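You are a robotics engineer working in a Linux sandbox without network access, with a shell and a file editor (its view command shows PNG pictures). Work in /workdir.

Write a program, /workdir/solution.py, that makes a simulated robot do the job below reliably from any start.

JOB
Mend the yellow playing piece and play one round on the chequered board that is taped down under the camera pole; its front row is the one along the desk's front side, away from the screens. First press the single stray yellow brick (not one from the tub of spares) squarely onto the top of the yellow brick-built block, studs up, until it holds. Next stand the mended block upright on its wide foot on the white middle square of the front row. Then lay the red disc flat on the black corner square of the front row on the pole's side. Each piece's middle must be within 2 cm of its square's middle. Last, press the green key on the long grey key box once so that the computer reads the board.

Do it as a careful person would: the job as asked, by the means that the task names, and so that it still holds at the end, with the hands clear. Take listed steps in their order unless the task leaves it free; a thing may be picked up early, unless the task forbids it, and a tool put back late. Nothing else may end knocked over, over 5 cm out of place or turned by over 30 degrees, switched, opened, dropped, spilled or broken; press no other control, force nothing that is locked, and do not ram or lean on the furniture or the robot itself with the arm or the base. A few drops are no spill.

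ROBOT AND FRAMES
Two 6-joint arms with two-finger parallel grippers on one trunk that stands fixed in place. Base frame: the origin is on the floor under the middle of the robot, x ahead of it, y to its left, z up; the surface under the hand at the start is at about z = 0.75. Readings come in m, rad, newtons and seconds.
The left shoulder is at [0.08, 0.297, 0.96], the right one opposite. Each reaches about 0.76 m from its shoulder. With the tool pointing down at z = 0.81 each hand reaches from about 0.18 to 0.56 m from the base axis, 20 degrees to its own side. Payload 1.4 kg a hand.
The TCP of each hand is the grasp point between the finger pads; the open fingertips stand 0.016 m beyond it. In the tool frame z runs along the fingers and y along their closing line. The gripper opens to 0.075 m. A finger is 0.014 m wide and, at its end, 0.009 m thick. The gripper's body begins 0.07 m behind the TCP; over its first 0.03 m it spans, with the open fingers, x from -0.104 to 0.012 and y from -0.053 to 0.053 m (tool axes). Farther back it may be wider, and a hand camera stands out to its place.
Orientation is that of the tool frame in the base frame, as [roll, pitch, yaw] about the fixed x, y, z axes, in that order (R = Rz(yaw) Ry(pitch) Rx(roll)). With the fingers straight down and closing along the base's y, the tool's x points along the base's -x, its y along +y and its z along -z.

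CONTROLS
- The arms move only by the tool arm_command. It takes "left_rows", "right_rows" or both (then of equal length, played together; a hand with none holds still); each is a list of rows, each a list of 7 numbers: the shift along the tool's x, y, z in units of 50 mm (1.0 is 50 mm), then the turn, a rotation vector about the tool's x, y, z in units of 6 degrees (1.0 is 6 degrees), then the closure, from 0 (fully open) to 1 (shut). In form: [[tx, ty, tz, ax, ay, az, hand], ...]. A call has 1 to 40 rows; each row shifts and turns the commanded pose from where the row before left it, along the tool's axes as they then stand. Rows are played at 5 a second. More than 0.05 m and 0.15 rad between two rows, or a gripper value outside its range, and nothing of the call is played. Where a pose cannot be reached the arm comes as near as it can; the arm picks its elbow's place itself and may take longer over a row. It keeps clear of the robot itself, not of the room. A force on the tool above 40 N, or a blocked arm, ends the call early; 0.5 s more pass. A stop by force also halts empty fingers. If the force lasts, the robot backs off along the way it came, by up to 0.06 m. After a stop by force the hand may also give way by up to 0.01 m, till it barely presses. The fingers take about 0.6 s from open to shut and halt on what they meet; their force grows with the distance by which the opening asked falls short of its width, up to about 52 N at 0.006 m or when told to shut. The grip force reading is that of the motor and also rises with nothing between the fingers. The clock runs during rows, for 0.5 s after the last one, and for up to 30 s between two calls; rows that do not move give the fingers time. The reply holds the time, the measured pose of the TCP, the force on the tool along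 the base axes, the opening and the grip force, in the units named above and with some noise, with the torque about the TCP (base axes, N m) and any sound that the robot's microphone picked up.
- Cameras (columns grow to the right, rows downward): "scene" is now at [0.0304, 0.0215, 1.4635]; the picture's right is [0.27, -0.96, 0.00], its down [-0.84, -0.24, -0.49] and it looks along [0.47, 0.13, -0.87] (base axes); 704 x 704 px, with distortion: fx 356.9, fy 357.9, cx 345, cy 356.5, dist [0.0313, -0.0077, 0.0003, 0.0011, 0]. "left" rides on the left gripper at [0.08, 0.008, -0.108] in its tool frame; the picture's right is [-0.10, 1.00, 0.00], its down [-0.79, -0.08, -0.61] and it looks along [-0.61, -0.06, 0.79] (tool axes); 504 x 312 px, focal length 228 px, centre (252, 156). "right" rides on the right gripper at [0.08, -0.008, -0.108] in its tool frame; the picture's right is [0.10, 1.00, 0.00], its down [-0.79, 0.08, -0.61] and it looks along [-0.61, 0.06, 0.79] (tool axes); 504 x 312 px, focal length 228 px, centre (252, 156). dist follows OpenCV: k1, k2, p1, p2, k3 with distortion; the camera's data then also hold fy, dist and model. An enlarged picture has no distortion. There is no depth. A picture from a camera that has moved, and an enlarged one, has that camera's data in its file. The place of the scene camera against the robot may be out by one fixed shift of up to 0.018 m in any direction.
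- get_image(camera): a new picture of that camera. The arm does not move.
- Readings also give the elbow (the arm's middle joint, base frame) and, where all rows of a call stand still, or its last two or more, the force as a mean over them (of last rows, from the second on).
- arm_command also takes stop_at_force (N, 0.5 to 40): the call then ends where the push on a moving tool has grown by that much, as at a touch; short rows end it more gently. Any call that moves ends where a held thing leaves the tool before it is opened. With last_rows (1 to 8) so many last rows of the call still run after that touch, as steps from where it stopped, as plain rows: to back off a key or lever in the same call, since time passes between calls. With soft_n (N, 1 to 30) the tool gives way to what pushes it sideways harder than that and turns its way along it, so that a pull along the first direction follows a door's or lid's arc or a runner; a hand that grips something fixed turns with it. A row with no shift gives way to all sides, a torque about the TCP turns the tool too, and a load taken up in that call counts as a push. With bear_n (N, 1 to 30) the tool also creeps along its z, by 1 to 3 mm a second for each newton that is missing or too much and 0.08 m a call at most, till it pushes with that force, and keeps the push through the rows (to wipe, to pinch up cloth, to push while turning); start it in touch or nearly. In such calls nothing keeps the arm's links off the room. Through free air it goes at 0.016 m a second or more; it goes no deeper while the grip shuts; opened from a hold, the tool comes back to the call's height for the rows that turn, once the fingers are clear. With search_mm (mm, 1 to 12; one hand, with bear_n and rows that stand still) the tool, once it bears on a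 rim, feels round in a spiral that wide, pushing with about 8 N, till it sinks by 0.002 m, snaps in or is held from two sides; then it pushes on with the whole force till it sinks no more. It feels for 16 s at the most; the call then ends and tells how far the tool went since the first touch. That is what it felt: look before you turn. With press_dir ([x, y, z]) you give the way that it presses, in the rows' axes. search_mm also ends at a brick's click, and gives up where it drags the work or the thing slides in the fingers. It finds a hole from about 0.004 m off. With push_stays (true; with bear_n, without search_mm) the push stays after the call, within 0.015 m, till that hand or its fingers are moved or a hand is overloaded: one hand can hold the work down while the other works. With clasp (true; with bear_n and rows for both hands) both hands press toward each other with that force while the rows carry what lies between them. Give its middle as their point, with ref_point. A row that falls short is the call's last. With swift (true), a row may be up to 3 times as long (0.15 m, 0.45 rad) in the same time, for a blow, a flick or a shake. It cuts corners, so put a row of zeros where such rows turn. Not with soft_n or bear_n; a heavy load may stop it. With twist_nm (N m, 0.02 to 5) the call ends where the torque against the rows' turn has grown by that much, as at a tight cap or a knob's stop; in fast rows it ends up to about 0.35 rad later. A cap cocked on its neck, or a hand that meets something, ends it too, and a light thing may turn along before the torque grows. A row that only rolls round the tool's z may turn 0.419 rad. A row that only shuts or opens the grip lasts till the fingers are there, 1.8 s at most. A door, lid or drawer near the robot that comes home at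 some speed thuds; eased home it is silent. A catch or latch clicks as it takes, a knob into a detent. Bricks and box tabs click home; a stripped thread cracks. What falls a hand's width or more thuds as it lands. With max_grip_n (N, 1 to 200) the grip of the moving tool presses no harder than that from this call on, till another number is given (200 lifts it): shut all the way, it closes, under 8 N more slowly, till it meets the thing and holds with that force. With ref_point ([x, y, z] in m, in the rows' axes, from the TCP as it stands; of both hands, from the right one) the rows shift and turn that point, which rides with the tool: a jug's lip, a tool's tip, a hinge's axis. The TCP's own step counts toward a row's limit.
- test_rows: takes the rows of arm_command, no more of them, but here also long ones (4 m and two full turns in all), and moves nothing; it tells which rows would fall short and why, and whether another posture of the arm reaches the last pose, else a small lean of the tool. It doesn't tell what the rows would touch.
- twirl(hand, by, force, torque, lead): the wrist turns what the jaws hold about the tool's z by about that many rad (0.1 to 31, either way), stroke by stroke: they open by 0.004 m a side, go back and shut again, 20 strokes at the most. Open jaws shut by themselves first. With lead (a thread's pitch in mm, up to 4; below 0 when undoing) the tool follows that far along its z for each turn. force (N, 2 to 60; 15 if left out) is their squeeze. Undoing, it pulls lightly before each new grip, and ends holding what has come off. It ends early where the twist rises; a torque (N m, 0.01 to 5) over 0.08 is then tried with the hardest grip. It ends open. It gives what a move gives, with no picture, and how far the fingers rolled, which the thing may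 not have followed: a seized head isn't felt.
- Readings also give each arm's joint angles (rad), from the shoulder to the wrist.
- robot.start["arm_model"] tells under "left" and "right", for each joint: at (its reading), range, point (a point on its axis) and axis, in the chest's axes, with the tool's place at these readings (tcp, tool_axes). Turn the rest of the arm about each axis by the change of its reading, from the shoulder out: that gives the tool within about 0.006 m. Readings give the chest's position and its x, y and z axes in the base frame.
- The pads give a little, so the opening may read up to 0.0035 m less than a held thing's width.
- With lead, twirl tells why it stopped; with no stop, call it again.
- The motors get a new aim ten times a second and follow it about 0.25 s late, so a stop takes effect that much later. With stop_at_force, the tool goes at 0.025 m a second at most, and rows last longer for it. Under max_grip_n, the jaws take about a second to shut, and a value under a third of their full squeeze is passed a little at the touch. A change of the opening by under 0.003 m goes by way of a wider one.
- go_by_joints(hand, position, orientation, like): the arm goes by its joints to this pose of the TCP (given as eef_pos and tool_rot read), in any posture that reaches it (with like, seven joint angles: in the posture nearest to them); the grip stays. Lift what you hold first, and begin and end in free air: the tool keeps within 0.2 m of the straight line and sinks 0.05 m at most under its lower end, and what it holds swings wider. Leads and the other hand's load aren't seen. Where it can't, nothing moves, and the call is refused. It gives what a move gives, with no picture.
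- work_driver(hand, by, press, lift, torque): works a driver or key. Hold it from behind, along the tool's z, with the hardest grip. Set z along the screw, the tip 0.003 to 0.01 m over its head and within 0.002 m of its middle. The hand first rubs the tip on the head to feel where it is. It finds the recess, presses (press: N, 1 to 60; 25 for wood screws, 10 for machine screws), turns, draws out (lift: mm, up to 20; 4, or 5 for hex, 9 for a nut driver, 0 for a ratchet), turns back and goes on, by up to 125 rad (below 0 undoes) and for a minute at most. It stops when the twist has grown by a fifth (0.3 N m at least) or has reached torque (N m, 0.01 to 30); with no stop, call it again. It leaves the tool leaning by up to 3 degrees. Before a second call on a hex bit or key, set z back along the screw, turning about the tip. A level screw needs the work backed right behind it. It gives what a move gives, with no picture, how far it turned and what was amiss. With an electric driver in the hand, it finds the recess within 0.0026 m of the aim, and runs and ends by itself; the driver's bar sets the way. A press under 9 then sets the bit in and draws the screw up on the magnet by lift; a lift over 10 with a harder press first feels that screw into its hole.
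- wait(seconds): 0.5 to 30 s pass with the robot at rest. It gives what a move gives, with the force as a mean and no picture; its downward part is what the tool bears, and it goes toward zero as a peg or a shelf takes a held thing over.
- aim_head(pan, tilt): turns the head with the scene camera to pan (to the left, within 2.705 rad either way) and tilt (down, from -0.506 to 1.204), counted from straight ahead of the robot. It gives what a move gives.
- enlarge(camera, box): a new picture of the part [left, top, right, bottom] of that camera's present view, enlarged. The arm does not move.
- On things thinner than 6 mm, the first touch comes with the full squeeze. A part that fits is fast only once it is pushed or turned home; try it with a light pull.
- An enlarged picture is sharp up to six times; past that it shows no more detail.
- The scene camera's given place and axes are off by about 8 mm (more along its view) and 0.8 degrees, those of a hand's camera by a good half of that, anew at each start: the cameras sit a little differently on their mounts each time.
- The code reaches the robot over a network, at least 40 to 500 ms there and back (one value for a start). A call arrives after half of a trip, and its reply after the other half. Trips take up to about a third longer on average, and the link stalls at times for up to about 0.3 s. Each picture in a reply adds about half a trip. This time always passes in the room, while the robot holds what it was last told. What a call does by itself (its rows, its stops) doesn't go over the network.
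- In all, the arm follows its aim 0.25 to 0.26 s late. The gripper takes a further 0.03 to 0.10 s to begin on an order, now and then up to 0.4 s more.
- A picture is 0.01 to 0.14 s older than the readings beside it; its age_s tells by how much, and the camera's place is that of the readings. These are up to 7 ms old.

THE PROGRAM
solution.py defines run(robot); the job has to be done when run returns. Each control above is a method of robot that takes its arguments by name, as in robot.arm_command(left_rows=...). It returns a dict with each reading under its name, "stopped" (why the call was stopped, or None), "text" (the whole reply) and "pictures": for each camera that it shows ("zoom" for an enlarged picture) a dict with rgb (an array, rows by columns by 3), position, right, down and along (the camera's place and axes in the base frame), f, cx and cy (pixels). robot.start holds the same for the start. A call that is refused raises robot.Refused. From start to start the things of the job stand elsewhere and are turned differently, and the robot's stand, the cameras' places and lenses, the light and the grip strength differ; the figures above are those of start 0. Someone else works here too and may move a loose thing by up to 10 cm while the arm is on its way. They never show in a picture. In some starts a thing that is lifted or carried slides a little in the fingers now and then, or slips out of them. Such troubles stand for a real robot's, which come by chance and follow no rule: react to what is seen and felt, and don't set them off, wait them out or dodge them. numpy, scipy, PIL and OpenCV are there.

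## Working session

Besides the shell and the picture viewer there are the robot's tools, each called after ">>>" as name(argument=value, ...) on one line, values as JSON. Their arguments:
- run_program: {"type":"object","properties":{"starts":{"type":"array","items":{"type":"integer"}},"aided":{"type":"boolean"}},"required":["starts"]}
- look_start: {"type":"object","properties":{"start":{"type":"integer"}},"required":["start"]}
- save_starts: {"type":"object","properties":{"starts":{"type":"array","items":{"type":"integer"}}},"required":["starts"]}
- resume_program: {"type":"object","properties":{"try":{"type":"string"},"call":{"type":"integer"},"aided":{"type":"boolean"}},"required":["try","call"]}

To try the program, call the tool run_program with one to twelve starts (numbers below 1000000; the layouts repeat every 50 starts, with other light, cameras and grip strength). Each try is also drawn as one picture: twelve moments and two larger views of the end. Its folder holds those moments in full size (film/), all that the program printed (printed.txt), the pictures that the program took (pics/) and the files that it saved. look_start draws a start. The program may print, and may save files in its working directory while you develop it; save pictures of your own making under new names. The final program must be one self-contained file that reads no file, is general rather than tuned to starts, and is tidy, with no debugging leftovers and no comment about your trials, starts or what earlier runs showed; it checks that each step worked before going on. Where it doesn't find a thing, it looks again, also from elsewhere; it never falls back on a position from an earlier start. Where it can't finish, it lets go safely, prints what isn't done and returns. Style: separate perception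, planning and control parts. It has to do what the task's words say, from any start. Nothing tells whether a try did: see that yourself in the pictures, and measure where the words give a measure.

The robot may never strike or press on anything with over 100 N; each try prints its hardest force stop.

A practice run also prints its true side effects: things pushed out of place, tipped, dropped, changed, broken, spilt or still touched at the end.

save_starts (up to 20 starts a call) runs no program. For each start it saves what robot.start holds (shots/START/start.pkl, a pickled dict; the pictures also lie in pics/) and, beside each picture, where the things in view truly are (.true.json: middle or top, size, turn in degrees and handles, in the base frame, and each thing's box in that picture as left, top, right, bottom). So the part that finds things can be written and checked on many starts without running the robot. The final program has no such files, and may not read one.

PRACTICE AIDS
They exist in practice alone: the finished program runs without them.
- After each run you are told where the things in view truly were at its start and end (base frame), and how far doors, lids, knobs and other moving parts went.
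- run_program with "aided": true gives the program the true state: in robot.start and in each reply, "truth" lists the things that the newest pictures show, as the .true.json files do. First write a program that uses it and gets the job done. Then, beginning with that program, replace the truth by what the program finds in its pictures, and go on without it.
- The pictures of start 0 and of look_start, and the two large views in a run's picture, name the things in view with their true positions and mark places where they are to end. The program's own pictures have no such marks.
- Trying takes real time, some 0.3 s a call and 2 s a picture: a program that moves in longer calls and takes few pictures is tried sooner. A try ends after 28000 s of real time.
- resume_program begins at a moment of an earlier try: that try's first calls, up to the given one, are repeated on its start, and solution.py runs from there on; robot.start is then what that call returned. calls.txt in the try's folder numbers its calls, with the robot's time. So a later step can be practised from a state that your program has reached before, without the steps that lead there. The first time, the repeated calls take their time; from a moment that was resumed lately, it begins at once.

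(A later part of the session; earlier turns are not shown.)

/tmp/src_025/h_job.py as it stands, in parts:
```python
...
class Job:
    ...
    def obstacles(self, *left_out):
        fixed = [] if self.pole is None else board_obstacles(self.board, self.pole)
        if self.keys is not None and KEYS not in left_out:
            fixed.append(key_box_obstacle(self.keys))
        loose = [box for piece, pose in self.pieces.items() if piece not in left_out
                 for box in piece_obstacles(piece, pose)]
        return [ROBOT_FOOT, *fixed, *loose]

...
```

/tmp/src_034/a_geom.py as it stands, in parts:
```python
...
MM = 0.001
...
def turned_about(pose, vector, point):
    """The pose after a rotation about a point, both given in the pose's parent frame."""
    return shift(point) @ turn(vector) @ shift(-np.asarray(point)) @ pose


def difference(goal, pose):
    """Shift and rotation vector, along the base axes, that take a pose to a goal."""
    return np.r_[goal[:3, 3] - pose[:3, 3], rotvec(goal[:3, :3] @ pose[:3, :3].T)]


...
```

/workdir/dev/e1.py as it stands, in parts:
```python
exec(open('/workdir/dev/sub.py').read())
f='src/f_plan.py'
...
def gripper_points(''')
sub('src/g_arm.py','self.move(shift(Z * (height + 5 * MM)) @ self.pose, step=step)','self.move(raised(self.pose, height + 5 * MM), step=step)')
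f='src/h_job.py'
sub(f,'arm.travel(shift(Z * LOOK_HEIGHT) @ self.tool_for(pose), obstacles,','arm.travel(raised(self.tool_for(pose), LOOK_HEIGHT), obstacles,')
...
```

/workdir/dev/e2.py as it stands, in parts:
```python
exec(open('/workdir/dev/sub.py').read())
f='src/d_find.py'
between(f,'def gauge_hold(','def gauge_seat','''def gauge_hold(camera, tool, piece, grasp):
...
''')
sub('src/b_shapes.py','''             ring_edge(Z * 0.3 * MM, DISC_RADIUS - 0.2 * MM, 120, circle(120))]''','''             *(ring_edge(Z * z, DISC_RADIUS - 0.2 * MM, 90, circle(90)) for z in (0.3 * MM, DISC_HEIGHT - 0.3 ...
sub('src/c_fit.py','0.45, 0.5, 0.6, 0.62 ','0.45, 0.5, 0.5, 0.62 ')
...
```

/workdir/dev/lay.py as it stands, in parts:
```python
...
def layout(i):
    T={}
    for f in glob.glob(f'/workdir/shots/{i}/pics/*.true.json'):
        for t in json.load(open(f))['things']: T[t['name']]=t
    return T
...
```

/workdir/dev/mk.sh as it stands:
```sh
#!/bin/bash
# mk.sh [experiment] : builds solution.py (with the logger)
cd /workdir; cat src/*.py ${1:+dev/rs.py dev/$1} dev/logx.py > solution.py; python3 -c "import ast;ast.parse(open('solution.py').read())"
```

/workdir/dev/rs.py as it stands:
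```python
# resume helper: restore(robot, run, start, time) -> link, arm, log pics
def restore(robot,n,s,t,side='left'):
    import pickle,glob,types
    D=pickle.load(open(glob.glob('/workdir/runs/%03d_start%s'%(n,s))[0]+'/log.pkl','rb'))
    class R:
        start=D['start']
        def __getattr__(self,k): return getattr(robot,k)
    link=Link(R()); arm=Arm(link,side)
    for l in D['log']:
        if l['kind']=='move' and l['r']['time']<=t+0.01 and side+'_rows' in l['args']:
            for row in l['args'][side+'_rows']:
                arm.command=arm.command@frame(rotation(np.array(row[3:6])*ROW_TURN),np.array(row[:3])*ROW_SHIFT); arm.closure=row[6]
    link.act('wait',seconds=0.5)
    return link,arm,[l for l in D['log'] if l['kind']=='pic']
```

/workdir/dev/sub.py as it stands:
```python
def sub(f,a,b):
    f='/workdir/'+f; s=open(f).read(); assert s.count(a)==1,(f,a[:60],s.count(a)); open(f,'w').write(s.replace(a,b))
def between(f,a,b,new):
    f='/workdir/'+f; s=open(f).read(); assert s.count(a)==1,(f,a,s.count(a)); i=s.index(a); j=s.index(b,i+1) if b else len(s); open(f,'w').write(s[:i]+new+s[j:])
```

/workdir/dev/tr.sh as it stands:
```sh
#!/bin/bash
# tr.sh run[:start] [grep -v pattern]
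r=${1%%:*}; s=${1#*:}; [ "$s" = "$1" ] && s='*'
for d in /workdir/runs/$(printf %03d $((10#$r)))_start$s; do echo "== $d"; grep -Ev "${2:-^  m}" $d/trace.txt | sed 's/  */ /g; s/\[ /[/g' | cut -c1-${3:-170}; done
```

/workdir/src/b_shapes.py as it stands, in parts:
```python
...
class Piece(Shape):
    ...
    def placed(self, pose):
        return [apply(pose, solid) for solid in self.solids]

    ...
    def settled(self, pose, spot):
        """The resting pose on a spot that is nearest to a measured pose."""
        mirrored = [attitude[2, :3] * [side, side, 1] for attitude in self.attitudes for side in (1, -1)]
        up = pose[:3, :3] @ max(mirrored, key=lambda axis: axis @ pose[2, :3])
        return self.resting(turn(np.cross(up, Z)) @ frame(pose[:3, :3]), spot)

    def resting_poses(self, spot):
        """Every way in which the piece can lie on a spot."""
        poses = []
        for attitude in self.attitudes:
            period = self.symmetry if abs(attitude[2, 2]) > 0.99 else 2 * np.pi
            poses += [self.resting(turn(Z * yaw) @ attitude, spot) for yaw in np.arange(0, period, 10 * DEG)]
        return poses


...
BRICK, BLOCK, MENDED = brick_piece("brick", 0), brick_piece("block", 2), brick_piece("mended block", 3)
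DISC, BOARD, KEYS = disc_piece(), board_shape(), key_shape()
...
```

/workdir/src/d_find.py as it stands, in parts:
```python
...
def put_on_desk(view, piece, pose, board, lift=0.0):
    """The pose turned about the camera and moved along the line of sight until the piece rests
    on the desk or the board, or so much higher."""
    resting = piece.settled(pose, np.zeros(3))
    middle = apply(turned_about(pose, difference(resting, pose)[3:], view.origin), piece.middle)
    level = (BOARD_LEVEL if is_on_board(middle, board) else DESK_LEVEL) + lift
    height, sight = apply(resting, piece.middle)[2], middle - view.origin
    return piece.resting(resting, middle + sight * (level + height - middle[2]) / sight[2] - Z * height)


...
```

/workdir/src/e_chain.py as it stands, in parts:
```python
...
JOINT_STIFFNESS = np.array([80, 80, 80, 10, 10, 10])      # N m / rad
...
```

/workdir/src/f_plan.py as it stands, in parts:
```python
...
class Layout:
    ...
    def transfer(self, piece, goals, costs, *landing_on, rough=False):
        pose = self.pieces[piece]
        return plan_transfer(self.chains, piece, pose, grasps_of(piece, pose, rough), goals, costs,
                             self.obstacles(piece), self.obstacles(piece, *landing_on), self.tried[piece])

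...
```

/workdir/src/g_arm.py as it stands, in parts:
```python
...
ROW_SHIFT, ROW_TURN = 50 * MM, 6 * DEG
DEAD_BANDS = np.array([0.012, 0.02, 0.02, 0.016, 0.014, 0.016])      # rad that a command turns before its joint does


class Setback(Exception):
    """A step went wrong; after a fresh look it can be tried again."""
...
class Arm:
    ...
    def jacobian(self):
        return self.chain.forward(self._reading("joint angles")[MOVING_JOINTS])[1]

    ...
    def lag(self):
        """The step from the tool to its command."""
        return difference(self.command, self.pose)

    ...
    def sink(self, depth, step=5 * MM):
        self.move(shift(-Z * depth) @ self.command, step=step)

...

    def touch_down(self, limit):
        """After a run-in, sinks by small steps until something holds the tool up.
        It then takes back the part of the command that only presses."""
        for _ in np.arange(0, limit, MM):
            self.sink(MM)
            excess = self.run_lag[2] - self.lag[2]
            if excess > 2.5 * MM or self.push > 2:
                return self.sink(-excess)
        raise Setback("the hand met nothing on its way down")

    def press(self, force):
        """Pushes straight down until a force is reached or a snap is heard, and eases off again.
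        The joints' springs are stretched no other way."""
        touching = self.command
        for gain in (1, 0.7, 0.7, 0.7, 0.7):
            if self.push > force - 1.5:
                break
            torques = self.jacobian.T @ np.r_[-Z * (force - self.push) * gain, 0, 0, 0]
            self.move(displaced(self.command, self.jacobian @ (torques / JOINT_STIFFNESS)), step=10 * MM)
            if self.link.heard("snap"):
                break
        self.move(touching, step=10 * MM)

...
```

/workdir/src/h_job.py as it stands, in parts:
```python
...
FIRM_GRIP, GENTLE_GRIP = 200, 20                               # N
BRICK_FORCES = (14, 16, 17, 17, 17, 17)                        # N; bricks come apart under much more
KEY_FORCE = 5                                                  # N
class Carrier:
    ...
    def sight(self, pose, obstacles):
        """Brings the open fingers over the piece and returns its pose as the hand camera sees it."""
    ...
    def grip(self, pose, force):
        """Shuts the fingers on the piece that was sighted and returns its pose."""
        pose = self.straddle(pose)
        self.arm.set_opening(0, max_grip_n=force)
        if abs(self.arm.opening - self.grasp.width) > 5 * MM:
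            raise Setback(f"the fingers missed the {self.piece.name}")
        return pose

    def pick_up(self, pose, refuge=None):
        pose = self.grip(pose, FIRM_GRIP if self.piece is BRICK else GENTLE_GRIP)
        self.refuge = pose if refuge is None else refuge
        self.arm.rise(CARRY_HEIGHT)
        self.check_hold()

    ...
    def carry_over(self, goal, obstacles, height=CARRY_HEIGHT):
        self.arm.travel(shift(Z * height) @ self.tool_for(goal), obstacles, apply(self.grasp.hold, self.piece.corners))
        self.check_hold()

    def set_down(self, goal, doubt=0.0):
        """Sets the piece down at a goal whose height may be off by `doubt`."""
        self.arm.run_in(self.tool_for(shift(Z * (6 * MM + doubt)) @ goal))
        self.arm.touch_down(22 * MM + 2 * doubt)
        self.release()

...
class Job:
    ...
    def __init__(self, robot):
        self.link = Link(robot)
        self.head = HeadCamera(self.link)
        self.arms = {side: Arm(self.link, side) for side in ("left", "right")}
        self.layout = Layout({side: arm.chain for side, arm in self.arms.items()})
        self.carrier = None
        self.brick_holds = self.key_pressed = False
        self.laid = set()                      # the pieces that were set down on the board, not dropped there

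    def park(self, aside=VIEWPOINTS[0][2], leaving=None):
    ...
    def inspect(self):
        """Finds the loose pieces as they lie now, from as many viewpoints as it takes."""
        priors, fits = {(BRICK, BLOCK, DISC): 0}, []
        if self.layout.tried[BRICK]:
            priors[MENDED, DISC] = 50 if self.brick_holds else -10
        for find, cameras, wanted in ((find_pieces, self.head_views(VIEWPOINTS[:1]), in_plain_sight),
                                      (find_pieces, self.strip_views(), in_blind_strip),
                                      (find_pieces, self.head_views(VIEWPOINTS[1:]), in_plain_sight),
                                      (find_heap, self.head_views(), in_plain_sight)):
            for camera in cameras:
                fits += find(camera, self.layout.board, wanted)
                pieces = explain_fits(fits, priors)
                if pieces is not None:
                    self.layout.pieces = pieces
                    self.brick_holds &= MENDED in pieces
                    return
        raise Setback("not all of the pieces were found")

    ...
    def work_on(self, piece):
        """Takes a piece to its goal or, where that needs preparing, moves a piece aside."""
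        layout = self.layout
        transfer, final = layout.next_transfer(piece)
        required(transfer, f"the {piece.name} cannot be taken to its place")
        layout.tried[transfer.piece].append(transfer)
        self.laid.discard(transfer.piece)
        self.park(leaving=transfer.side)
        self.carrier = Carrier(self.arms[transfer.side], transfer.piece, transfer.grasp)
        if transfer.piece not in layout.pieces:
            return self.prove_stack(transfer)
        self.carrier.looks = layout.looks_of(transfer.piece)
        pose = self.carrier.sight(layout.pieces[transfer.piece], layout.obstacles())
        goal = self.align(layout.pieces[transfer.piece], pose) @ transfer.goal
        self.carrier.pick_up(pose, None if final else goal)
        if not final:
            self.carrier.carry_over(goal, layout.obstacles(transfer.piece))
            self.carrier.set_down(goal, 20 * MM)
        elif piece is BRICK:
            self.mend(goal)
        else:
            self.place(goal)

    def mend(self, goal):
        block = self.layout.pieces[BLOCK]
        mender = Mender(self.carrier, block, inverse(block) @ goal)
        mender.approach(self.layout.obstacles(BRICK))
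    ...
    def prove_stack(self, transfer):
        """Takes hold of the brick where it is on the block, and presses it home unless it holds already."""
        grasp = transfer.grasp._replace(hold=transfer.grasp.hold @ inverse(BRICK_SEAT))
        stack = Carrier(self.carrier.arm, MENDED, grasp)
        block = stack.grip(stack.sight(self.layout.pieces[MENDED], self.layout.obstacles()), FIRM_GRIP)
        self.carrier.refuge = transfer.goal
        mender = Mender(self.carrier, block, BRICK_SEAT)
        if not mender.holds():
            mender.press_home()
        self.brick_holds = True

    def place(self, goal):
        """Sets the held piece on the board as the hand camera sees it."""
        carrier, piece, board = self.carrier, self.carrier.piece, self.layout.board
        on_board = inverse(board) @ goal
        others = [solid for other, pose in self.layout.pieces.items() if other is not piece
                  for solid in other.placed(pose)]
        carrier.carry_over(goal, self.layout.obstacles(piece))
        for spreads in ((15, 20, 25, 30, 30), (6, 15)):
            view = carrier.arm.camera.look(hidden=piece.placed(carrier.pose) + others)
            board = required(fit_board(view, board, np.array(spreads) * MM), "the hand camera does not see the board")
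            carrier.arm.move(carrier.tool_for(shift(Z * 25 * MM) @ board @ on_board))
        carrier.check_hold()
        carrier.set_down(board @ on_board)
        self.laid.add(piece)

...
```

```bash
cd /workdir; cat dev/sub.py; cat src/a_geom.py | sed -n 1,100p; cat > /tmp/e.py <<'EOF'
exec(open('/workdir/dev/sub.py').read())
between('src/g_arm.py','    def touch_down(self, limit):','    def press(self, force):','''    def touch_down(self, limit):
        """After a run-in, sinks by small steps until the tool bears lightly on something, and eases off again.
        The load is judged both from the force reading and from the stretch of the joints' springs."""
        free_lag, stiffness = self.lag[2], 1 / (self.jacobian[2] ** 2 / JOINT_STIFFNESS).sum()
        for _ in np.arange(0, limit, MM):
            self.sink(MM)
            stretch = free_lag - self.lag[2]
            if (self.push + stiffness * stretch) / 2 > TOUCH_FORCE:
                return self.sink(-stretch)
        raise Setback("the hand met nothing on its way down")

''')
sub('src/g_arm.py','''# rad that a command turns before its joint does
''','''# rad that a command turns before its joint does
TOUCH_FORCE = 1.1                              # N; just more than the joints' friction varies
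''')
sub('src/b_shapes.py','''    def resting_poses(self, spot):''','''    def slant(self, pose):
        """The turn by which a measured pose is off the nearest resting one."""
        return difference(pose, self.settled(pose, np.zeros(3)))[3:]

    def resting_poses(self, spot):''')
sub('src/d_find.py','''turned_about(pose, difference(resting, pose)[3:], view.origin)''','''turned_about(pose, -piece.slant(pose), view.origin)''')
sub('src/h_job.py','(14, 16, 17, 17, 17, 17)                        #','(14, 16, 17, 17)                                #')
sub('src/h_job.py','''        self.carrier.pick_up(pose, None if final else goal)
        if not final:
            self.carrier.carry_over(goal, layout.obstacles(transfer.piece))
            self.carrier.set_down(goal, 20 * MM)
        elif piece is BRICK:
            self.mend(goal)
        else:
            self.place(goal)

    def mend(self, goal):
        block = self.layout.pieces[BLOCK]
''','''        carry = self.move_aside if not final else self.mend if piece is BRICK else self.place
        carry(pose, goal)

    def move_aside(self, pose, goal):
        """Takes a piece to a free spot. There the desk will seem to the hand about as slanted as it does here."""
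        carrier = self.carrier
        goal = turned_about(goal, carrier.piece.slant(pose), goal[:3, 3])
        carrier.pick_up(pose, goal)
        carrier.carry_over(goal, self.layout.obstacles(carrier.piece))
        carrier.set_down(goal, 20 * MM)

    def mend(self, pose, goal):
        block = self.layout.pieces[BLOCK]
        self.carrier.pick_up(pose)
''')
sub('src/h_job.py','''    def place(self, goal):
        """Sets the held piece on the board as the hand camera sees it."""''','''    def place(self, pose, goal):
        """Takes a piece to the board and sets it down on it as the hand camera sees it."""''')
sub('src/h_job.py','''                  for solid in other.placed(pose)]
        carrier.carry_over(goal''','''                  for solid in other.placed(place)]
        carrier.pick_up(pose)
        carrier.carry_over(goal''')
sub('src/h_job.py','''for other, pose in self.layout.pieces.items() if other is not piece
                  for solid''','''for other, place in self.layout.pieces.items() if other is not piece
                  for solid''')
sub('src/h_job.py','''        self.brick_holds = self.key_pressed = False
''','''        self.brick_holds = self.key_pressed = False
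        self.stack_is_askew = False            # a hand has not found the brick on the block as neatly as the head had
''')
sub('src/h_job.py','''        if self.layout.tried[BRICK]:
            priors[MENDED, DISC] = 50 if self.brick_holds else -10
''','''        if self.layout.tried[BRICK] and not self.stack_is_askew:
            priors[MENDED, DISC] = 50 if self.brick_holds else -10
        self.stack_is_askew = False
''')
sub('src/h_job.py','''        block = stack.grip(stack.sight(self.layout.pieces[MENDED], self.layout.obstacles()), FIRM_GRIP)
''','''        try:
            block = stack.grip(stack.sight(self.layout.pieces[MENDED], self.layout.obstacles()), FIRM_GRIP)
        except Setback:
            self.stack_is_askew = True
            raise
''')
EOF
python3 /tmp/e.py; diff old/src_041/h_job.py src/h_job.py | head -80
```

```text
def sub(f,a,b):
    f='/workdir/'+f; s=open(f).read(); assert s.count(a)==1,(f,a[:60],s.count(a)); open(f,'w').write(s.replace(a,b))
def between(f,a,b,new):
    f='/workdir/'+f; s=open(f).read(); assert s.count(a)==1,(f,a,s.count(a)); i=s.index(a); j=s.index(b,i+1) if b else len(s); open(f,'w').write(s[:i]+new+s[j:])
"""Mend the yellow block, set it and the red disc on the taped board, press the green key.

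The file has four parts: geometry, perception, planning and control. Poses are 4 x 4
matrices in the base frame, lengths are in metres and angles in radians.
"""
import copy
import functools
import itertools
from collections import defaultdict, namedtuple

import cv2
import numpy as np
from scipy.ndimage import gaussian_filter1d
from scipy.optimize import minimize
from scipy.spatial.transform import Rotation

# ======================================================================================
# Geometry
# ======================================================================================

MM = 0.001
DEG = np.pi / 180
X, Y, Z = np.eye(3)
CORNERS = np.array(list(itertools.product((-1, 1), repeat=3)))


def rotation(vector):
    """The matrix of a rotation vector."""
    return cv2.Rodrigues(np.asarray(vector, float))[0]


def rotvec(matrix):
    """The rotation vector of a matrix."""
    return Rotation.from_matrix(matrix).as_rotvec()


def frame(axes=np.eye(3), origin=(0, 0, 0)):
    pose = np.eye(4)
    pose[:3, :3], pose[:3, 3] = axes, origin
    return pose


def turn(vector):
    return frame(rotation(vector))


def shift(vector):
    return frame(origin=vector)


def inverse(pose):
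    return np.linalg.inv(pose)


def apply(pose, points):
    """Points of a pose's frame in its parent frame; with a stack of poses, once for each."""
    origin = pose[:3, 3] if pose.ndim == 2 else pose[..., None, :3, 3]
    return np.asarray(points) @ np.swapaxes(pose[..., :3, :3], -1, -2) + origin


def turned_about(pose, vector, point):
    """The pose after a rotation about a point, both given in the pose's parent frame."""
    return shift(point) @ turn(vector) @ shift(-np.asarray(point)) @ pose


def difference(goal, pose):
    """Shift and rotation vector, along the base axes, that take a pose to a goal."""
    return np.r_[goal[:3, 3] - pose[:3, 3], rotvec(goal[:3, :3] @ pose[:3, :3].T)]


def displaced(pose, step):
    """The pose after a step as `difference` gives it."""
    return frame(rotation(step[3:]) @ pose[:3, :3], pose[:3, 3] + step[:3])


def dot(a, b):
    return (a * b).sum(-1)


def unit(vector):
    return vector / (np.linalg.norm(vector, axis=-1, keepdims=True) + 1e-12)


def heading(vector):
    return np.arctan2(vector[1], vector[0])


def level_distance(a, b):
    return float(np.hypot(a[0] - b[0], a[1] - b[1]))


def circle(count):
    angles = np.linspace(0, 2 * np.pi, count, endpoint=False)
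    return np.c_[np.cos(angles), np.sin(angles), np.zeros(count)]


def steps_within(limit, step):
    """Evenly spaced values from -limit to limit, zero among them."""
    count = int(round(limit / step))
    return np.linspace(-limit, limit, 2 * count + 1) if count else [0]
5c5
< BRICK_FORCES = (14, 16, 17, 17, 17, 17)                        # N; bricks come apart under much more
---
> BRICK_FORCES = (14, 16, 17, 17)                                # N; bricks come apart under much more
207a208
>         self.stack_is_askew = False            # a hand has not found the brick on the block as neatly as the head had
248c249
<         if self.layout.tried[BRICK]:
---
>         if self.layout.tried[BRICK] and not self.stack_is_askew:
249a251
>         self.stack_is_askew = False
285,292c287,296
<         self.carrier.pick_up(pose, None if final else goal)
<         if not final:
<             self.carrier.carry_over(goal, layout.obstacles(transfer.piece))
<             self.carrier.set_down(goal, 20 * MM)
<         elif piece is BRICK:
<             self.mend(goal)
<         else:
<             self.place(goal)
---
>         carry = self.move_aside if not final else self.mend if piece is BRICK else self.place
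>         carry(pose, goal)
> 
>     def move_aside(self, pose, goal):
>         """Takes a piece to a free spot. There the desk will seem to the hand about as slanted as it does here."""
>         carrier = self.carrier
>         goal = turned_about(goal, carrier.piece.slant(pose), goal[:3, 3])
>         carrier.pick_up(pose, goal)
>         carrier.carry_over(goal, self.layout.obstacles(carrier.piece))
>         carrier.set_down(goal, 20 * MM)
294c298
<     def mend(self, goal):
---
>     def mend(self, pose, goal):
295a300
>         self.carrier.pick_up(pose)
305c310,314
<         block = stack.grip(stack.sight(self.layout.pieces[MENDED], self.layout.obstacles()), FIRM_GRIP)
---
>         try:
>             block = stack.grip(stack.sight(self.layout.pieces[MENDED], self.layout.obstacles()), FIRM_GRIP)
>         except Setback:
>             self.stack_is_askew = True
>             raise
312,313c321,322
<     def place(self, goal):
<         """Sets the held piece on the board as the hand camera sees it."""
---
>     def place(self, pose, goal):
>         """Takes a piece to the board and sets it down on it as the hand camera sees it."""
316,317c325,327
<         others = [solid for other, pose in self.layout.pieces.items() if other is not piece
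<                   for solid in other.placed(pose)]
---
>         others = [solid for other, place in self.layout.pieces.items() if other is not piece
>                   for solid in other.placed(place)]
>         carrier.pick_up(pose)
```

```bash
cd /workdir; sed -i 's/self.arm.touch_down(22 \* MM + 2 \* doubt)/self.arm.touch_down(26 * MM + 2 * doubt)/' src/h_job.py; python3 dev/mkf.py 8:slipbr95+stop 1:heap0,4,5,25+stop 20:heap20,0,5,10+stop 2:none 23:none 27:slipme50; python3 -c "import ast;ast.parse(open('solution.py').read())"
```

```text
(no output)
```

>>> run_program(starts=[8,1,20,2,23,27])

```text
start 8: the program ran to its end; ended at 391 s after 214 calls; force stops 0; side effects: none; picture: runs/044_start8/film.png
truly, at the start (base frame, m): middle brick middle [0.401, 0.035, 0.774], turned 83.0 degrees; block middle [0.409, 0.034, 0.755], turned 83.0 degrees; front centre square top [0.529, 0.063, 0.753], turned -90.0 degrees; disc middle [0.375, -0.052, 0.753], turned 91.0 degrees; front right square top [0.529, 0.005, 0.753], turned -90.0 degrees; read key middle [0.549, -0.244, 0.782], slid to -0.0 (shut 0.0, open 0.002); top brick middle [0.32, 0.13, 0.755], turned -90.0 degrees; lower brick middle [0.401, 0.035, 0.764], turned 83.0 degrees; foot brick middle [0.393, 0.036, 0.755], turned 83.0 degrees; hint key middle [0.549, -0.278, 0.781], slid to -0.0 (shut 0.0, open 0.002); key box middle [0.545, -0.32, 0.765], turned -90.0 degrees; save key middle [0.549, -0.346, 0.781], slid to -0.0 (shut 0.0, open 0.002); level dial middle [0.547, -0.39, 0.788], turned to 0.0 degrees (shut 0.0, open 70.0); camera lead middle [0.709, -0.226, 1.079]; white wire middle [0.55, 0.4, 0.754]; camera shutter middle [0.573, 0.041, 1.225], slid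 to 0.022 (shut 0.0, open 0.022)
truly, at the end (base frame, m): middle brick middle [0.401, 0.037, 0.774], turned 83.0 degrees; block middle [0.409, 0.036, 0.755], turned 83.0 degrees; front centre square top [0.529, 0.063, 0.753], turned -90.0 degrees; disc middle [0.375, -0.052, 0.753], turned 91.0 degrees; front right square top [0.529, 0.005, 0.753], turned -90.0 degrees; read key middle [0.549, -0.244, 0.782], slid to -0.0 (shut 0.0, open 0.002); level dial middle [0.547, -0.39, 0.788], turned to 0.0 degrees (shut 0.0, open 70.0); save key middle [0.549, -0.346, 0.781], slid to -0.0 (shut 0.0, open 0.002); new key middle [0.549, -0.312, 0.781], slid to -0.0 (shut 0.0, open 0.002); white wire middle [0.55, 0.4, 0.754]; key box middle [0.545, -0.32, 0.765], turned -90.0 degrees; hint key middle [0.549, -0.278, 0.781], slid to -0.0 (shut 0.0, open 0.002); red wire middle [0.589, 0.418, 0.754]; top brick middle [0.401, 0.037, 0.784], turned -97.0 degrees; piece tray middle [0.575, -0.535, 0.761], turned -90.0 degrees; white wire plug middle [0.614, 0.278, 0.755], turned 0.0 degrees
truly, parts that move: read key slides from 0 (shut) to 2 (open) mm: -0 at the start, -0 to -0 on the way, -0 at the end; hint key slides from 0 (shut) to 2 (open) mm: -0 at the start, -0 to -0 on the way, -0 at the end; save key slides from 0 (shut) to 2 (open) mm: -0 at the start, -0 to -0 on the way, -0 at the end; level dial turns from 0 (shut) to 70 (open) degrees: 0 at the start, 0 to 0 on the way, 0 at the end; camera shutter slides from 0 (shut) to 22 (open) mm: 22 at the start, 22 to 22 on the way, 22 at the end; new key slides from 0 (shut) to 2 (open) mm: -0 at the start, -0 to -0 on the way, -0 at the end
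SCENARIO slipbr95+stop@8
INJECT slipbr95
t64 travel<carry_over  injected slip
Setback: injected slip
t351 press<press_home snap 
Setback: stop after mending
Not done: stand the block on its square; lay the disc on its square

start 1: the program ran to its end; ended at 536 s after 285 calls; force stops 0; side effects: none; picture: runs/044_start1/film.png
truly, at the start (base frame, m): middle brick middle [0.368, 0.158, 0.774], turned -154.0 degrees; block middle [0.365, 0.165, 0.755], turned -154.0 degrees; front centre square top [0.479, 0.163, 0.753], turned -90.0 degrees; disc middle [0.221, -0.052, 0.753], turned -60.0 degrees; front right square top [0.479, 0.105, 0.753], turned -90.0 degrees; read key middle [0.499, -0.144, 0.782], slid to -0.0 (shut 0.0, open 0.002); top brick middle [0.27, 0.23, 0.755], turned -90.0 degrees; lower brick middle [0.368, 0.158, 0.764], turned -154.0 degrees; foot brick middle [0.372, 0.151, 0.755], turned -154.0 degrees; white wire middle [0.5, 0.5, 0.754]; red wire middle [0.539, 0.518, 0.754]; new key middle [0.499, -0.212, 0.781], slid to -0.0 (shut 0.0, open 0.002); blue data plug middle [0.619, 0.459, 0.758], turned -62.0 degrees; camera shutter middle [0.523, 0.141, 1.225], slid to 0.022 (shut 0.0, open 0.022); key box middle [0.495, -0.22, 0.765], turned -90.0 degrees; save key middle [0.499, -0.246, 0.781], slid to -0.0 (shut 0.0, open 0.002)
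truly, at the end (base frame, m): middle brick middle [0.365, 0.158, 0.774], turned -153.0 degrees; block middle [0.362, 0.165, 0.755], turned -153.0 degrees; front centre square top [0.479, 0.163, 0.753], turned -90.0 degrees; disc middle [0.221, -0.052, 0.753], turned -60.0 degrees; front right square top [0.479, 0.105, 0.753], turned -90.0 degrees; read key middle [0.499, -0.144, 0.782], slid to -0.0 (shut 0.0, open 0.002); top brick middle [0.365, 0.158, 0.784], turned 27.0 degrees; level dial middle [0.497, -0.29, 0.788], turned to 0.0 degrees (shut 0.0, open 70.0); lower brick middle [0.365, 0.158, 0.764], turned -153.0 degrees; foot brick middle [0.369, 0.151, 0.755], turned -153.0 degrees; save key middle [0.499, -0.246, 0.781], slid to -0.0 (shut 0.0, open 0.002); white wire middle [0.5, 0.5, 0.754]; piece tray middle [0.525, -0.435, 0.761], turned -90.0 degrees; new key middle [0.499, -0.212, 0.781], slid to -0.0 (shut 0.0, open 0.002); key box middle [0.495, -0.22, 0.765], turned -90.0 degrees; hint key middle [0.499, -0.178, 0.781], slid to -0.0 (shut 0.0, open 0.002)
truly, parts that move: read key slides from 0 (shut) to 2 (open) mm: -0 at the start, -0 to -0 on the way, -0 at the end; new key slides from 0 (shut) to 2 (open) mm: -0 at the start, -0 to -0 on the way, -0 at the end; camera shutter slides from 0 (shut) to 22 (open) mm: 22 at the start, 22 to 22 on the way, 22 at the end; save key slides from 0 (shut) to 2 (open) mm: -0 at the start, -0 to -0 on the way, -0 at the end; level dial turns from 0 (shut) to 70 (open) degrees: 0 at the start, 0 to 0 on the way, 0 at the end; hint key slides from 0 (shut) to 2 (open) mm: -0 at the start, -0 to -0 on the way, -0 at the end; kitchen scale tare button slides from 0 (shut) to 2 (open) mm: -0 at the start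, -0 to -0 on the way, -0 at the end
SCENARIO heap0,4,5,25+stop@1
INJECT heap0,4,5,25
Setback: injected
Setback: the mended block is not where it was
Setback: not all of the pieces were found
Setback: the brick is askew in the fingers
t491 press<press_home snap 
Setback: stop after mending
Not done: stand the block on its square; lay the disc on its square

start 20: the program ran to its end; ended at 555 s after 323 calls; force stops 0; side effects: none; picture: runs/044_start20/film.png
truly, at the start (base frame, m): middle brick middle [0.33, -0.052, 0.774], turned -55.0 degrees; block middle [0.323, -0.057, 0.755], turned -55.0 degrees; front centre square top [0.479, 0.063, 0.753], turned -90.0 degrees; disc middle [0.279, -0.218, 0.753], turned -129.0 degrees; front right square top [0.479, 0.005, 0.753], turned -90.0 degrees; read key middle [0.499, -0.244, 0.782], slid to -0.0 (shut 0.0, open 0.002); top brick middle [0.27, 0.13, 0.755], turned -90.0 degrees; lower brick middle [0.33, -0.052, 0.764], turned -55.0 degrees; foot brick middle [0.337, -0.048, 0.755], turned -55.0 degrees; hint key middle [0.499, -0.278, 0.781], slid to -0.0 (shut 0.0, open 0.002); camera shutter middle [0.523, 0.041, 1.225], slid to 0.022 (shut 0.0, open 0.022); new key middle [0.499, -0.312, 0.781], slid to -0.0 (shut 0.0, open 0.002); key box middle [0.495, -0.32, 0.765], turned -90.0 degrees; save key middle [0.499, -0.346, 0.781], slid to -0.0 (shut 0.0, open 0.002); camera lead middle [0.659, -0.226, 1.079]; level dial middle [0.497, -0.39, 0.788], turned to 0.0 degrees (shut 0.0, open 70.0)
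truly, at the end (base frame, m): middle brick middle [0.328, -0.046, 0.774], turned -54.0 degrees; block middle [0.321, -0.051, 0.755], turned -54.0 degrees; front centre square top [0.479, 0.063, 0.753], turned -90.0 degrees; disc middle [0.279, -0.218, 0.753], turned -129.0 degrees; front right square top [0.479, 0.005, 0.753], turned -90.0 degrees; read key middle [0.499, -0.244, 0.782], slid to -0.0 (shut 0.0, open 0.002); level dial middle [0.497, -0.39, 0.788], turned to 0.0 degrees (shut 0.0, open 70.0); save key middle [0.499, -0.346, 0.781], slid to -0.0 (shut 0.0, open 0.002); new key middle [0.499, -0.312, 0.781], slid to -0.0 (shut 0.0, open 0.002); key box middle [0.495, -0.32, 0.765], turned -90.0 degrees; white wire middle [0.5, 0.4, 0.754]; hint key middle [0.499, -0.278, 0.781], slid to -0.0 (shut 0.0, open 0.002); red wire middle [0.539, 0.418, 0.754]; piece tray middle [0.525, -0.535, 0.761], turned -90.0 degrees; top brick middle [0.328, -0.046, 0.784], turned 126.0 degrees; lower brick middle [0.328, -0.046, 0.764], turned -54.0 degrees
truly, parts that move: read key slides from 0 (shut) to 2 (open) mm: -0 at the start, -0 to -0 on the way, -0 at the end; hint key slides from 0 (shut) to 2 (open) mm: -0 at the start, -0 to -0 on the way, -0 at the end; camera shutter slides from 0 (shut) to 22 (open) mm: 22 at the start, 22 to 22 on the way, 22 at the end; new key slides from 0 (shut) to 2 (open) mm: -0 at the start, -0 to -0 on the way, -0 at the end; save key slides from 0 (shut) to 2 (open) mm: -0 at the start, -0 to -0 on the way, -0 at the end; level dial turns from 0 (shut) to 70 (open) degrees: 0 at the start, 0 to 0 on the way, 0 at the end
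SCENARIO heap20,0,5,10+stop@20
INJECT heap20,0,5,10
Setback: injected
t503 press<press_home snap 
Setback: stop after mending
Not done: stand the block on its square; lay the disc on its square

start 2: the program ran to its end; ended at 448 s after 268 calls; force stops 0; side effects: none; picture: runs/044_start2/film.png
truly, at the start (base frame, m): middle brick middle [0.187, 0.055, 0.774], turned 100.0 degrees; block middle [0.195, 0.056, 0.755], turned 100.0 degrees; front centre square top [0.529, 0.113, 0.753], turned -90.0 degrees; disc middle [0.338, -0.135, 0.753], turned 99.0 degrees; front right square top [0.529, 0.055, 0.753], turned -90.0 degrees; read key middle [0.549, -0.194, 0.782], slid to -0.0 (shut 0.0, open 0.002); top brick middle [0.32, 0.18, 0.755], turned -90.0 degrees; hint key middle [0.549, -0.228, 0.781], slid to -0.0 (shut 0.0, open 0.002); new key middle [0.549, -0.262, 0.781], slid to -0.0 (shut 0.0, open 0.002); key box middle [0.545, -0.27, 0.765], turned -90.0 degrees; save key middle [0.549, -0.296, 0.781], slid to -0.0 (shut 0.0, open 0.002); level dial middle [0.547, -0.34, 0.788], turned to 0.0 degrees (shut 0.0, open 70.0); white wire middle [0.55, 0.451, 0.754]; camera shutter middle [0.573, 0.091, 1.225], slid to 0.022 (shut 0.0, open 0.022); red wire middle [0.589, 0.468, 0.754]; camera lead middle [0.709, -0.176, 1.079]
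truly, at the end (base frame, m): middle brick middle [0.528, 0.122, 0.777], turned -30.0 degrees; block middle [0.524, 0.115, 0.758], turned -30.0 degrees; front centre square top [0.529, 0.113, 0.753], turned -90.0 degrees; disc middle [0.525, 0.052, 0.756], turned 102.0 degrees; front right square top [0.529, 0.055, 0.753], turned -90.0 degrees; read key middle [0.549, -0.194, 0.782], slid to -0.0 (shut 0.0, open 0.002); level dial middle [0.547, -0.34, 0.788], turned to 0.0 degrees (shut 0.0, open 70.0); save key middle [0.549, -0.296, 0.781], slid to -0.0 (shut 0.0, open 0.002); new key middle [0.549, -0.262, 0.781], slid to -0.0 (shut 0.0, open 0.002); key box middle [0.545, -0.27, 0.765], turned -90.0 degrees; white wire middle [0.55, 0.451, 0.754]; hint key middle [0.549, -0.228, 0.781], slid to -0.0 (shut 0.0, open 0.002); piece tray middle [0.575, -0.485, 0.761], turned -90.0 degrees; red wire middle [0.589, 0.468, 0.754]; top brick middle [0.528, 0.122, 0.787], turned 150.0 degrees; lower brick middle [0.528, 0.122, 0.768], turned -30.0 degrees
truly, parts that move: read key slides from 0 (shut) to 2 (open) mm: -0 at the start, -0 to 1.5 on the way, -0 at the end; hint key slides from 0 (shut) to 2 (open) mm: -0 at the start, -0 to -0 on the way, -0 at the end; new key slides from 0 (shut) to 2 (open) mm: -0 at the start, -0 to -0 on the way, -0 at the end; save key slides from 0 (shut) to 2 (open) mm: -0 at the start, -0 to -0 on the way, -0 at the end; level dial turns from 0 (shut) to 70 (open) degrees: 0 at the start, 0 to 0 on the way, 0 at the end; camera shutter slides from 0 (shut) to 22 (open) mm: 22 at the start, 22 to 22 on the way, 22 at the end; upright monitor power key slides from 0 (shut) to 2 (open) mm: -0 at the start, -0 to -0 on the way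, -0 at the end
SCENARIO none@2
t214 press<press_home snap 
t430 sink<tap click 
All steps are done.

start 23: the program ran to its end; ended at 360 s after 215 calls; force stops 0; side effects: none; picture: runs/044_start23/film.png
truly, at the start (base frame, m): middle brick middle [0.333, 0.13, 0.774], turned -110.0 degrees; block middle [0.326, 0.133, 0.755], turned -110.0 degrees; front centre square top [0.629, 0.113, 0.753], turned -90.0 degrees; disc middle [0.345, -0.139, 0.753], turned 92.0 degrees; front right square top [0.629, 0.055, 0.753], turned -90.0 degrees; read key middle [0.649, -0.194, 0.782], slid to -0.0 (shut 0.0, open 0.002); lower brick middle [0.333, 0.13, 0.764], turned -110.0 degrees; foot brick middle [0.341, 0.127, 0.755], turned -110.0 degrees; top brick middle [0.42, 0.18, 0.755], turned -90.0 degrees; hint key middle [0.649, -0.228, 0.781], slid to -0.0 (shut 0.0, open 0.002); new key middle [0.649, -0.262, 0.781], slid to -0.0 (shut 0.0, open 0.002); key box middle [0.645, -0.27, 0.765], turned -90.0 degrees; save key middle [0.649, -0.296, 0.781], slid to -0.0 (shut 0.0, open 0.002); white wire middle [0.65, 0.45, 0.754]; level dial middle [0.647, -0.34, 0.788], turned to 0.0 degrees (shut 0.0, open 70.0)
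truly, at the end (base frame, m): middle brick middle [0.633, 0.113, 0.777], turned -15.0 degrees; block middle [0.631, 0.105, 0.758], turned -15.0 degrees; front centre square top [0.629, 0.113, 0.753], turned -90.0 degrees; disc middle [0.64, 0.049, 0.756], turned 168.0 degrees; front right square top [0.629, 0.055, 0.753], turned -90.0 degrees; read key middle [0.649, -0.194, 0.782], slid to -0.0 (shut 0.0, open 0.002); level dial middle [0.647, -0.34, 0.788], turned to 0.0 degrees (shut 0.0, open 70.0); save key middle [0.649, -0.296, 0.781], slid to -0.0 (shut 0.0, open 0.002); new key middle [0.649, -0.262, 0.781], slid to -0.0 (shut 0.0, open 0.002)
truly, parts that move: read key slides from 0 (shut) to 2 (open) mm: -0 at the start, -0 to 1.5 on the way, -0 at the end; hint key slides from 0 (shut) to 2 (open) mm: -0 at the start, -0 to -0 on the way, -0 at the end; new key slides from 0 (shut) to 2 (open) mm: -0 at the start, -0 to -0 on the way, -0 at the end; save key slides from 0 (shut) to 2 (open) mm: -0 at the start, -0 to -0 on the way, -0 at the end; level dial turns from 0 (shut) to 70 (open) degrees: 0 at the start, 0 to 0 on the way, 0 at the end; brighter key slides from 0 (shut) to 2 (open) mm: -0 at the start, -0 to -0 on the way, -0 at the end; dimmer key slides from 0 (shut) to 2 (open) mm: -0 at the start, -0 to -0 on the way, -0 at the end; wide monitor power key slides from 0 (shut) to 2 (open) mm: -0 at the start, -0 to -0 on the way, -0 at the end
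SCENARIO none@23
t77 press<press_home snap 
t342 sink<tap click 
All steps are done.

start 27: the program ran to its end; ended at 430 s after 244 calls; force stops 0; side effects: none; picture: runs/044_start27/film.png
truly, at the start (base frame, m): middle brick middle [0.233, 0.209, 0.774], turned -74.0 degrees; block middle [0.225, 0.207, 0.755], turned -74.0 degrees; front centre square top [0.479, 0.163, 0.753], turned -90.0 degrees; disc middle [0.269, -0.017, 0.753], turned -105.0 degrees; front right square top [0.479, 0.105, 0.753], turned -90.0 degrees; read key middle [0.499, -0.144, 0.782], slid to -0.0 (shut 0.0, open 0.002); top brick middle [0.27, 0.23, 0.755], turned -90.0 degrees; lower brick middle [0.233, 0.209, 0.764], turned -74.0 degrees; foot brick middle [0.241, 0.211, 0.755], turned -74.0 degrees; hint key middle [0.499, -0.178, 0.781], slid to -0.0 (shut 0.0, open 0.002); new key middle [0.499, -0.212, 0.781], slid to -0.0 (shut 0.0, open 0.002); camera shutter middle [0.523, 0.141, 1.225], slid to 0.022 (shut 0.0, open 0.022); key box middle [0.495, -0.22, 0.765], turned -90.0 degrees; save key middle [0.499, -0.246, 0.781], slid to -0.0 (shut 0.0, open 0.002); white wire middle [0.5, 0.5, 0.754]; level dial middle [0.497, -0.29, 0.788], turned to 0.0 degrees (shut 0.0, open 70.0)
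truly, at the end (base frame, m): middle brick middle [0.476, 0.168, 0.777], turned 75.0 degrees; block middle [0.484, 0.166, 0.758], turned 75.0 degrees; front centre square top [0.479, 0.163, 0.753], turned -90.0 degrees; disc middle [0.481, 0.105, 0.756], turned -90.0 degrees; front right square top [0.479, 0.105, 0.753], turned -90.0 degrees; read key middle [0.499, -0.144, 0.782], slid to -0.0 (shut 0.0, open 0.002); level dial middle [0.497, -0.29, 0.788], turned to 0.0 degrees (shut 0.0, open 70.0); save key middle [0.499, -0.246, 0.781], slid to -0.0 (shut 0.0, open 0.002); white wire middle [0.5, 0.5, 0.754]; piece tray middle [0.525, -0.435, 0.761], turned -90.0 degrees; top brick middle [0.476, 0.168, 0.787], turned 75.0 degrees; new key middle [0.499, -0.212, 0.781], slid to -0.0 (shut 0.0, open 0.002); key box middle [0.495, -0.22, 0.765], turned -90.0 degrees; foot brick middle [0.468, 0.17, 0.758], turned 75.0 degrees; lower brick middle [0.476, 0.168, 0.768], turned 75.0 degrees; hint key middle [0.499, -0.178, 0.781], slid to -0.0 (shut 0.0, open 0.002)
truly, parts that move: read key slides from 0 (shut) to 2 (open) mm: -0 at the start, -0 to 1.5 on the way, -0 at the end; hint key slides from 0 (shut) to 2 (open) mm: -0 at the start, -0 to -0 on the way, -0 at the end; new key slides from 0 (shut) to 2 (open) mm: -0 at the start, -0 to -0 on the way, -0 at the end; camera shutter slides from 0 (shut) to 22 (open) mm: 22 at the start, 22 to 22 on the way, 22 at the end; save key slides from 0 (shut) to 2 (open) mm: -0 at the start, -0 to -0 on the way, -0 at the end; level dial turns from 0 (shut) to 70 (open) degrees: 0 at the start, 0 to 0 on the way, 0 at the end
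SCENARIO slipme50@27
t122 press<press_home snap 
INJECT slipme50
t188 travel<carry_over  injected slip
Setback: injected slip
t409 sink<tap click 
All steps are done.
```

```bash
cd /workdir; python3 dev/t43.py 44 | cut -c1-190; dev/tr.sh 044:23 zzz 150 | sed -n '/plan_transfer disc/,/press_key\|find_green/p' | tail -48
```

```text
044_start1 op34 x325 K0.49 n38 eK [ 0.   0.  -0.2  0.   0.4  0.9] F [0.6 0.7 0.4 1.3 1.6 2. ] W [ 0.2  0.3 -0.   0.2  0.8  1.4]
044_start1 op30 x367 K0.55 n10 eK [ 0.3  0.2 -0.   0.4  0.9  1.4] F [-1.  -0.2 -0.   0.1  1.2  1.3] W [ 0.3  0.2 -0.1  0.4  1.   1.5]
044_start2 op31 x319 K0.32 n30 eK [0.  0.1 0.4 0.6 0.9 1.3] F [-0.1  0.  -0.6  0.1  1.1  1.2] W [0.3 0.6 1.2 1.5 2.1 2.7]
044_start2 op14 x305 K0.54 n10 eK [0.6 0.4 0.8 0.8 1.2 1.7] F [-0.3 -0.1  0.1  0.1  0.9  1.9] W [0.7 0.5 0.8 0.9 1.3 1.7]
044_start2 op31 x527 K0.26 n11 eK [ 0.  -0.1  0.2  0.4  0.7  0.9] F [0.8 0.5 1.1 1.8 1.2 1.5] W [1.1 1.2 1.5 1.4 1.7 2.3]
044_start2 op48 x518 K0.25 n6 eK [0.  0.2 0.4 0.5 0.8 1. ] F [0.  0.1 0.2 1.1 0.9 1.5] W [0.  0.3 0.7 0.9 1.3 1.6]
044_start20 op32 x321 K0.34 n33 eK [0.4 0.4 0.7 0.6 0.8 1.1] F [ 0.5  0.3  0.  -0.1  0.8  1.6] W [0.6 0.5 0.9 0.8 1.  1.4]
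044_start20 op31 x327 K0.49 n28 eK [-0.5 -0.5 -0.2 -0.6 -0.1  0.3] F [0.  0.3 0.9 0.5 1.2 2.4] W [-0.9 -1.  -0.4 -1.1 -0.1  0.6]
044_start20 op31 x326 K0.45 n25 eK [ 0.  -0.1 -0.5 -0.4 -0.1  0.2] F [0.5 0.8 0.1 0.1 0.3 2.2] W [ 0.1 -0.4 -1.4 -0.9 -0.2  0.7]
044_start20 op30 x335 K0.35 n11 eK [-0.2  0.1  0.3  0.7  1.   1.4] F [-0.  -0.4  0.5  0.8  1.   1.3] W [0.2 0.4 0.7 1.1 1.6 2. ]
044_start23 op14 x327 K0.59 n10 eK [ 0.   0.4 -0.5  0.   0.6  1. ] F [0.4 0.2 0.6 1.  1.2 1.9] W [-0.   0.4 -0.6  0.1  0.8  1.3]
044_start23 op15 x621 K0.13 n19 eK [0.3 0.4 0.5 0.6 0.7 0.9] F [1.  0.9 0.9 0.8 1.2 1.7] W [0.7 0.7 1.2 1.4 1.6 1.6]
044_start23 op48 x631 K0.13 n21 eK [0.2 0.3 0.5 0.6 0.8 0.8] F [0.4 1.1 0.8 1.3 0.6 1.8] W [0.9 1.1 1.4 1.7 2.  2.1]
044_start27 op30 x227 K0.89 n7 eK [0.4 1.2 0.4 0.4 0.8 1.4] F [-0.6 -0.2 -0.5 -0.1  0.4  1.3] W [0.5 1.4 0.5 0.1 0.8 1.7]
044_start27 op15 x479 K0.33 n12 eK [0.5 0.3 0.4 0.6 1.  1.2] F [0.2 0.1 0.2 0.8 1.  1.4] W [ 0.  -0.2 -0.   0.3  0.6  1. ]
044_start27 op48 x480 K0.29 n12 eK [-0.1  0.2  0.4  0.7  1.   1.3] F [-0.3  0.1  0.4  0.7  1.1  1.4] W [-0.3  0.2  0.6  1.   1.4  1.8]
044_start8 op14 x305 K0.52 n29 eK [-0.9 -0.7 -1.1 -0.7 -0.2  0.3] F [ 0.3  0.5 -0.1  0.5  0.9  2.4] W [-0.8 -0.7 -1.3 -0.6  0.3  1. ]
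044_start8 op30 x400 K0.36 n10 eK [ 0.2  0.2 -0.   0.2  0.5  0.9] F [-0.5 -0.   0.2  0.5  1.   1.7] W [0.4 0.6 0.6 0.7 1.3 1.7]
eK -0.07 0.39 [0.5 0.6 0.6 0.6 0.6 0.6 0.7 0.8]
F 0.15 0.43 [0.9 0.9 1.  1.  1.  1.1 1.1 1.2]
W 0.01 0.58 [0.9 0.9 1.  1.  1.  1.1 1.1 1.1]
avg 0.04 0.3 [0.6 0.6 0.6 0.6 0.6 0.7 0.7 0.7]
 m142 l set_opening<grip t250 [327.6 -143.8 778.3] F3.6 op48.0 
 m143 l rise<pick_up t252 [324.7 -138.7 809.3] F-3.0 op48.0 
 p47 gauge_hold edges DISC 0.79 [324.4 -140. 795.2 -4. 3.2 -0.2]
gauge_hold [-9.9 0.2 -10.2 -0. 41.3 68.2]
 m145 l travel<carry_over t258 [619.2 36.9 805.3] F0.5 op48.0 
 p48 gauge_hold edges DISC 0.77 [618.4 37.6 791.3 -0.7 0.1 74. ]
gauge_hold [-10.5 1. -9.2 -0. 41.5 68.3]
 p49 place board BOARD 0.87 [685.5 104.3 757.1 -4.9 -2.7 2.2]
 m148 l place<work_on t261 [627. 40.6 795.4] F-0.3 op48.0 
 p50 place board BOARD 0.86 [685.5 104.8 758.4 -4.9 -2.6 2. ]
 m150 l place<work_on t264 [627.2 41.4 792.8] F-1.4 op48.0 
 p51 gauge_hold edges DISC 0.80 [627.7 40. 778.7 -4.7 -1.8 76.6]
gauge_hold [-10.3 -0.3 -9.7 -0. 41.7 68.4]
 m152 l run_in<set_down t265 [626.1 41. 783. ] F-1.9 op48.0 
 m153 l run_in<set_down t267 [630.7 40.3 790.1] F-0.3 op48.0 
 m154 l run_in<set_down t270 [630.8 39.3 789.5] F1.6 op48.0 
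 m155 l sink<touch_down t271 [630.8 39.1 789.4] F1.0 op48.0 
 m156 l sink<touch_down t272 [630.5 39.3 787.6] F2.0 op48.0 
 m157 l sink<touch_down t273 [630.9 38.9 787.7] F1.4 op48.0 
 m158 l sink<touch_down t274 [631. 38.7 787.5] F2.0 op48.0 
 m159 l sink<touch_down t276 [630.5 39.3 786.2] F1.8 op48.0 
 m160 l sink<touch_down t277 [630.6 39.3 785.1] F2.4 op48.0 
 m161 l sink<touch_down t278 [630.5 39.3 784.9] F1.6 op48.0 
 m162 l sink<touch_down t279 [630.2 39.4 783.1] F1.8 op48.0 
 m163 l sink<touch_down t281 [631. 39.5 782.9] F1.5 op48.0 
 m164 l sink<touch_down t282 [629.7 40. 779.4] F2.1 op48.0 
 m165 l sink<touch_down t283 [629.6 40.2 778.5] F1.6 op48.0 
 m166 l sink<touch_down t284 [630.1 40. 778.6] F1.7 op48.0 
 m167 l sink<touch_down t285 [629.6 39.8 776.3] F2.5 op48.0 
 m168 l sink<touch_down t287 [630.9 39.5 777. ] F1.1 op48.0 
 m169 l sink<touch_down t288 [630.4 39.2 776.2] F2.0 op48.0 
 m170 l sink<touch_down t289 [630.7 39.5 776.1] F2.7 op48.0 
 m171 l sink<touch_down t290 [630.8 39. 776.1] F2.5 op48.0 
 m172 l sink<touch_down t292 [630.8 38.9 776. ] F3.0 op48.0 
 m173 l sink<touch_down t293 [631.6 38.8 776.5] F2.2 op48.0 
 m174 l sink<touch_down t294 [631.7 38.6 776. ] F3.4 op48.0 
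 m175 l sink<touch_down t295 [631.6 38.8 776.5] F0.6 op48.0 
 m176 l set_opening<let_go t296 [632.9 37.4 777. ] F0.8 op57.3 
 m177 l rise<release t299 [631.3 39.6 829.2] F-2.4 op57.3 
 m178 l rise<recover t301 [630.6 40.2 890.2] F-0.8 op57.3 
 m179 l travel<park t307 [264. 382.4 969.4] F1.4 op57.3 
 p53 find_pieces BRICK NONE ['0.52', '0.51', '0.45', '0.47']
 p53 find_pieces BLOCK NONE ['0.50', '0.46', '0.42', '0.40']
 p53 find_pieces e113 o0.82 up1.0 MENDED 0.64 [630.2 102.9 745.3 -0. -0. 165.2]
 p54 find_pieces DISC NONE []
 p55 find_pieces e65 o0.93 up1.0 DISC 0.81 [620.9 37. 764.4 -0. -0. -0. ]
explain_fits mended block [623.6 101.7 753. -0. 0. 165.2]; disc [630.7 37.7 753. -0. 0. -0. ]
 p57 find_green_key edges KEYS 0.83 [642.1 -205.7 775. -1.2 3. -91.5]
```

```bash
cd /workdir; cp -r src old/src_044; dev/mk.sh
```

```text
(no output)
```

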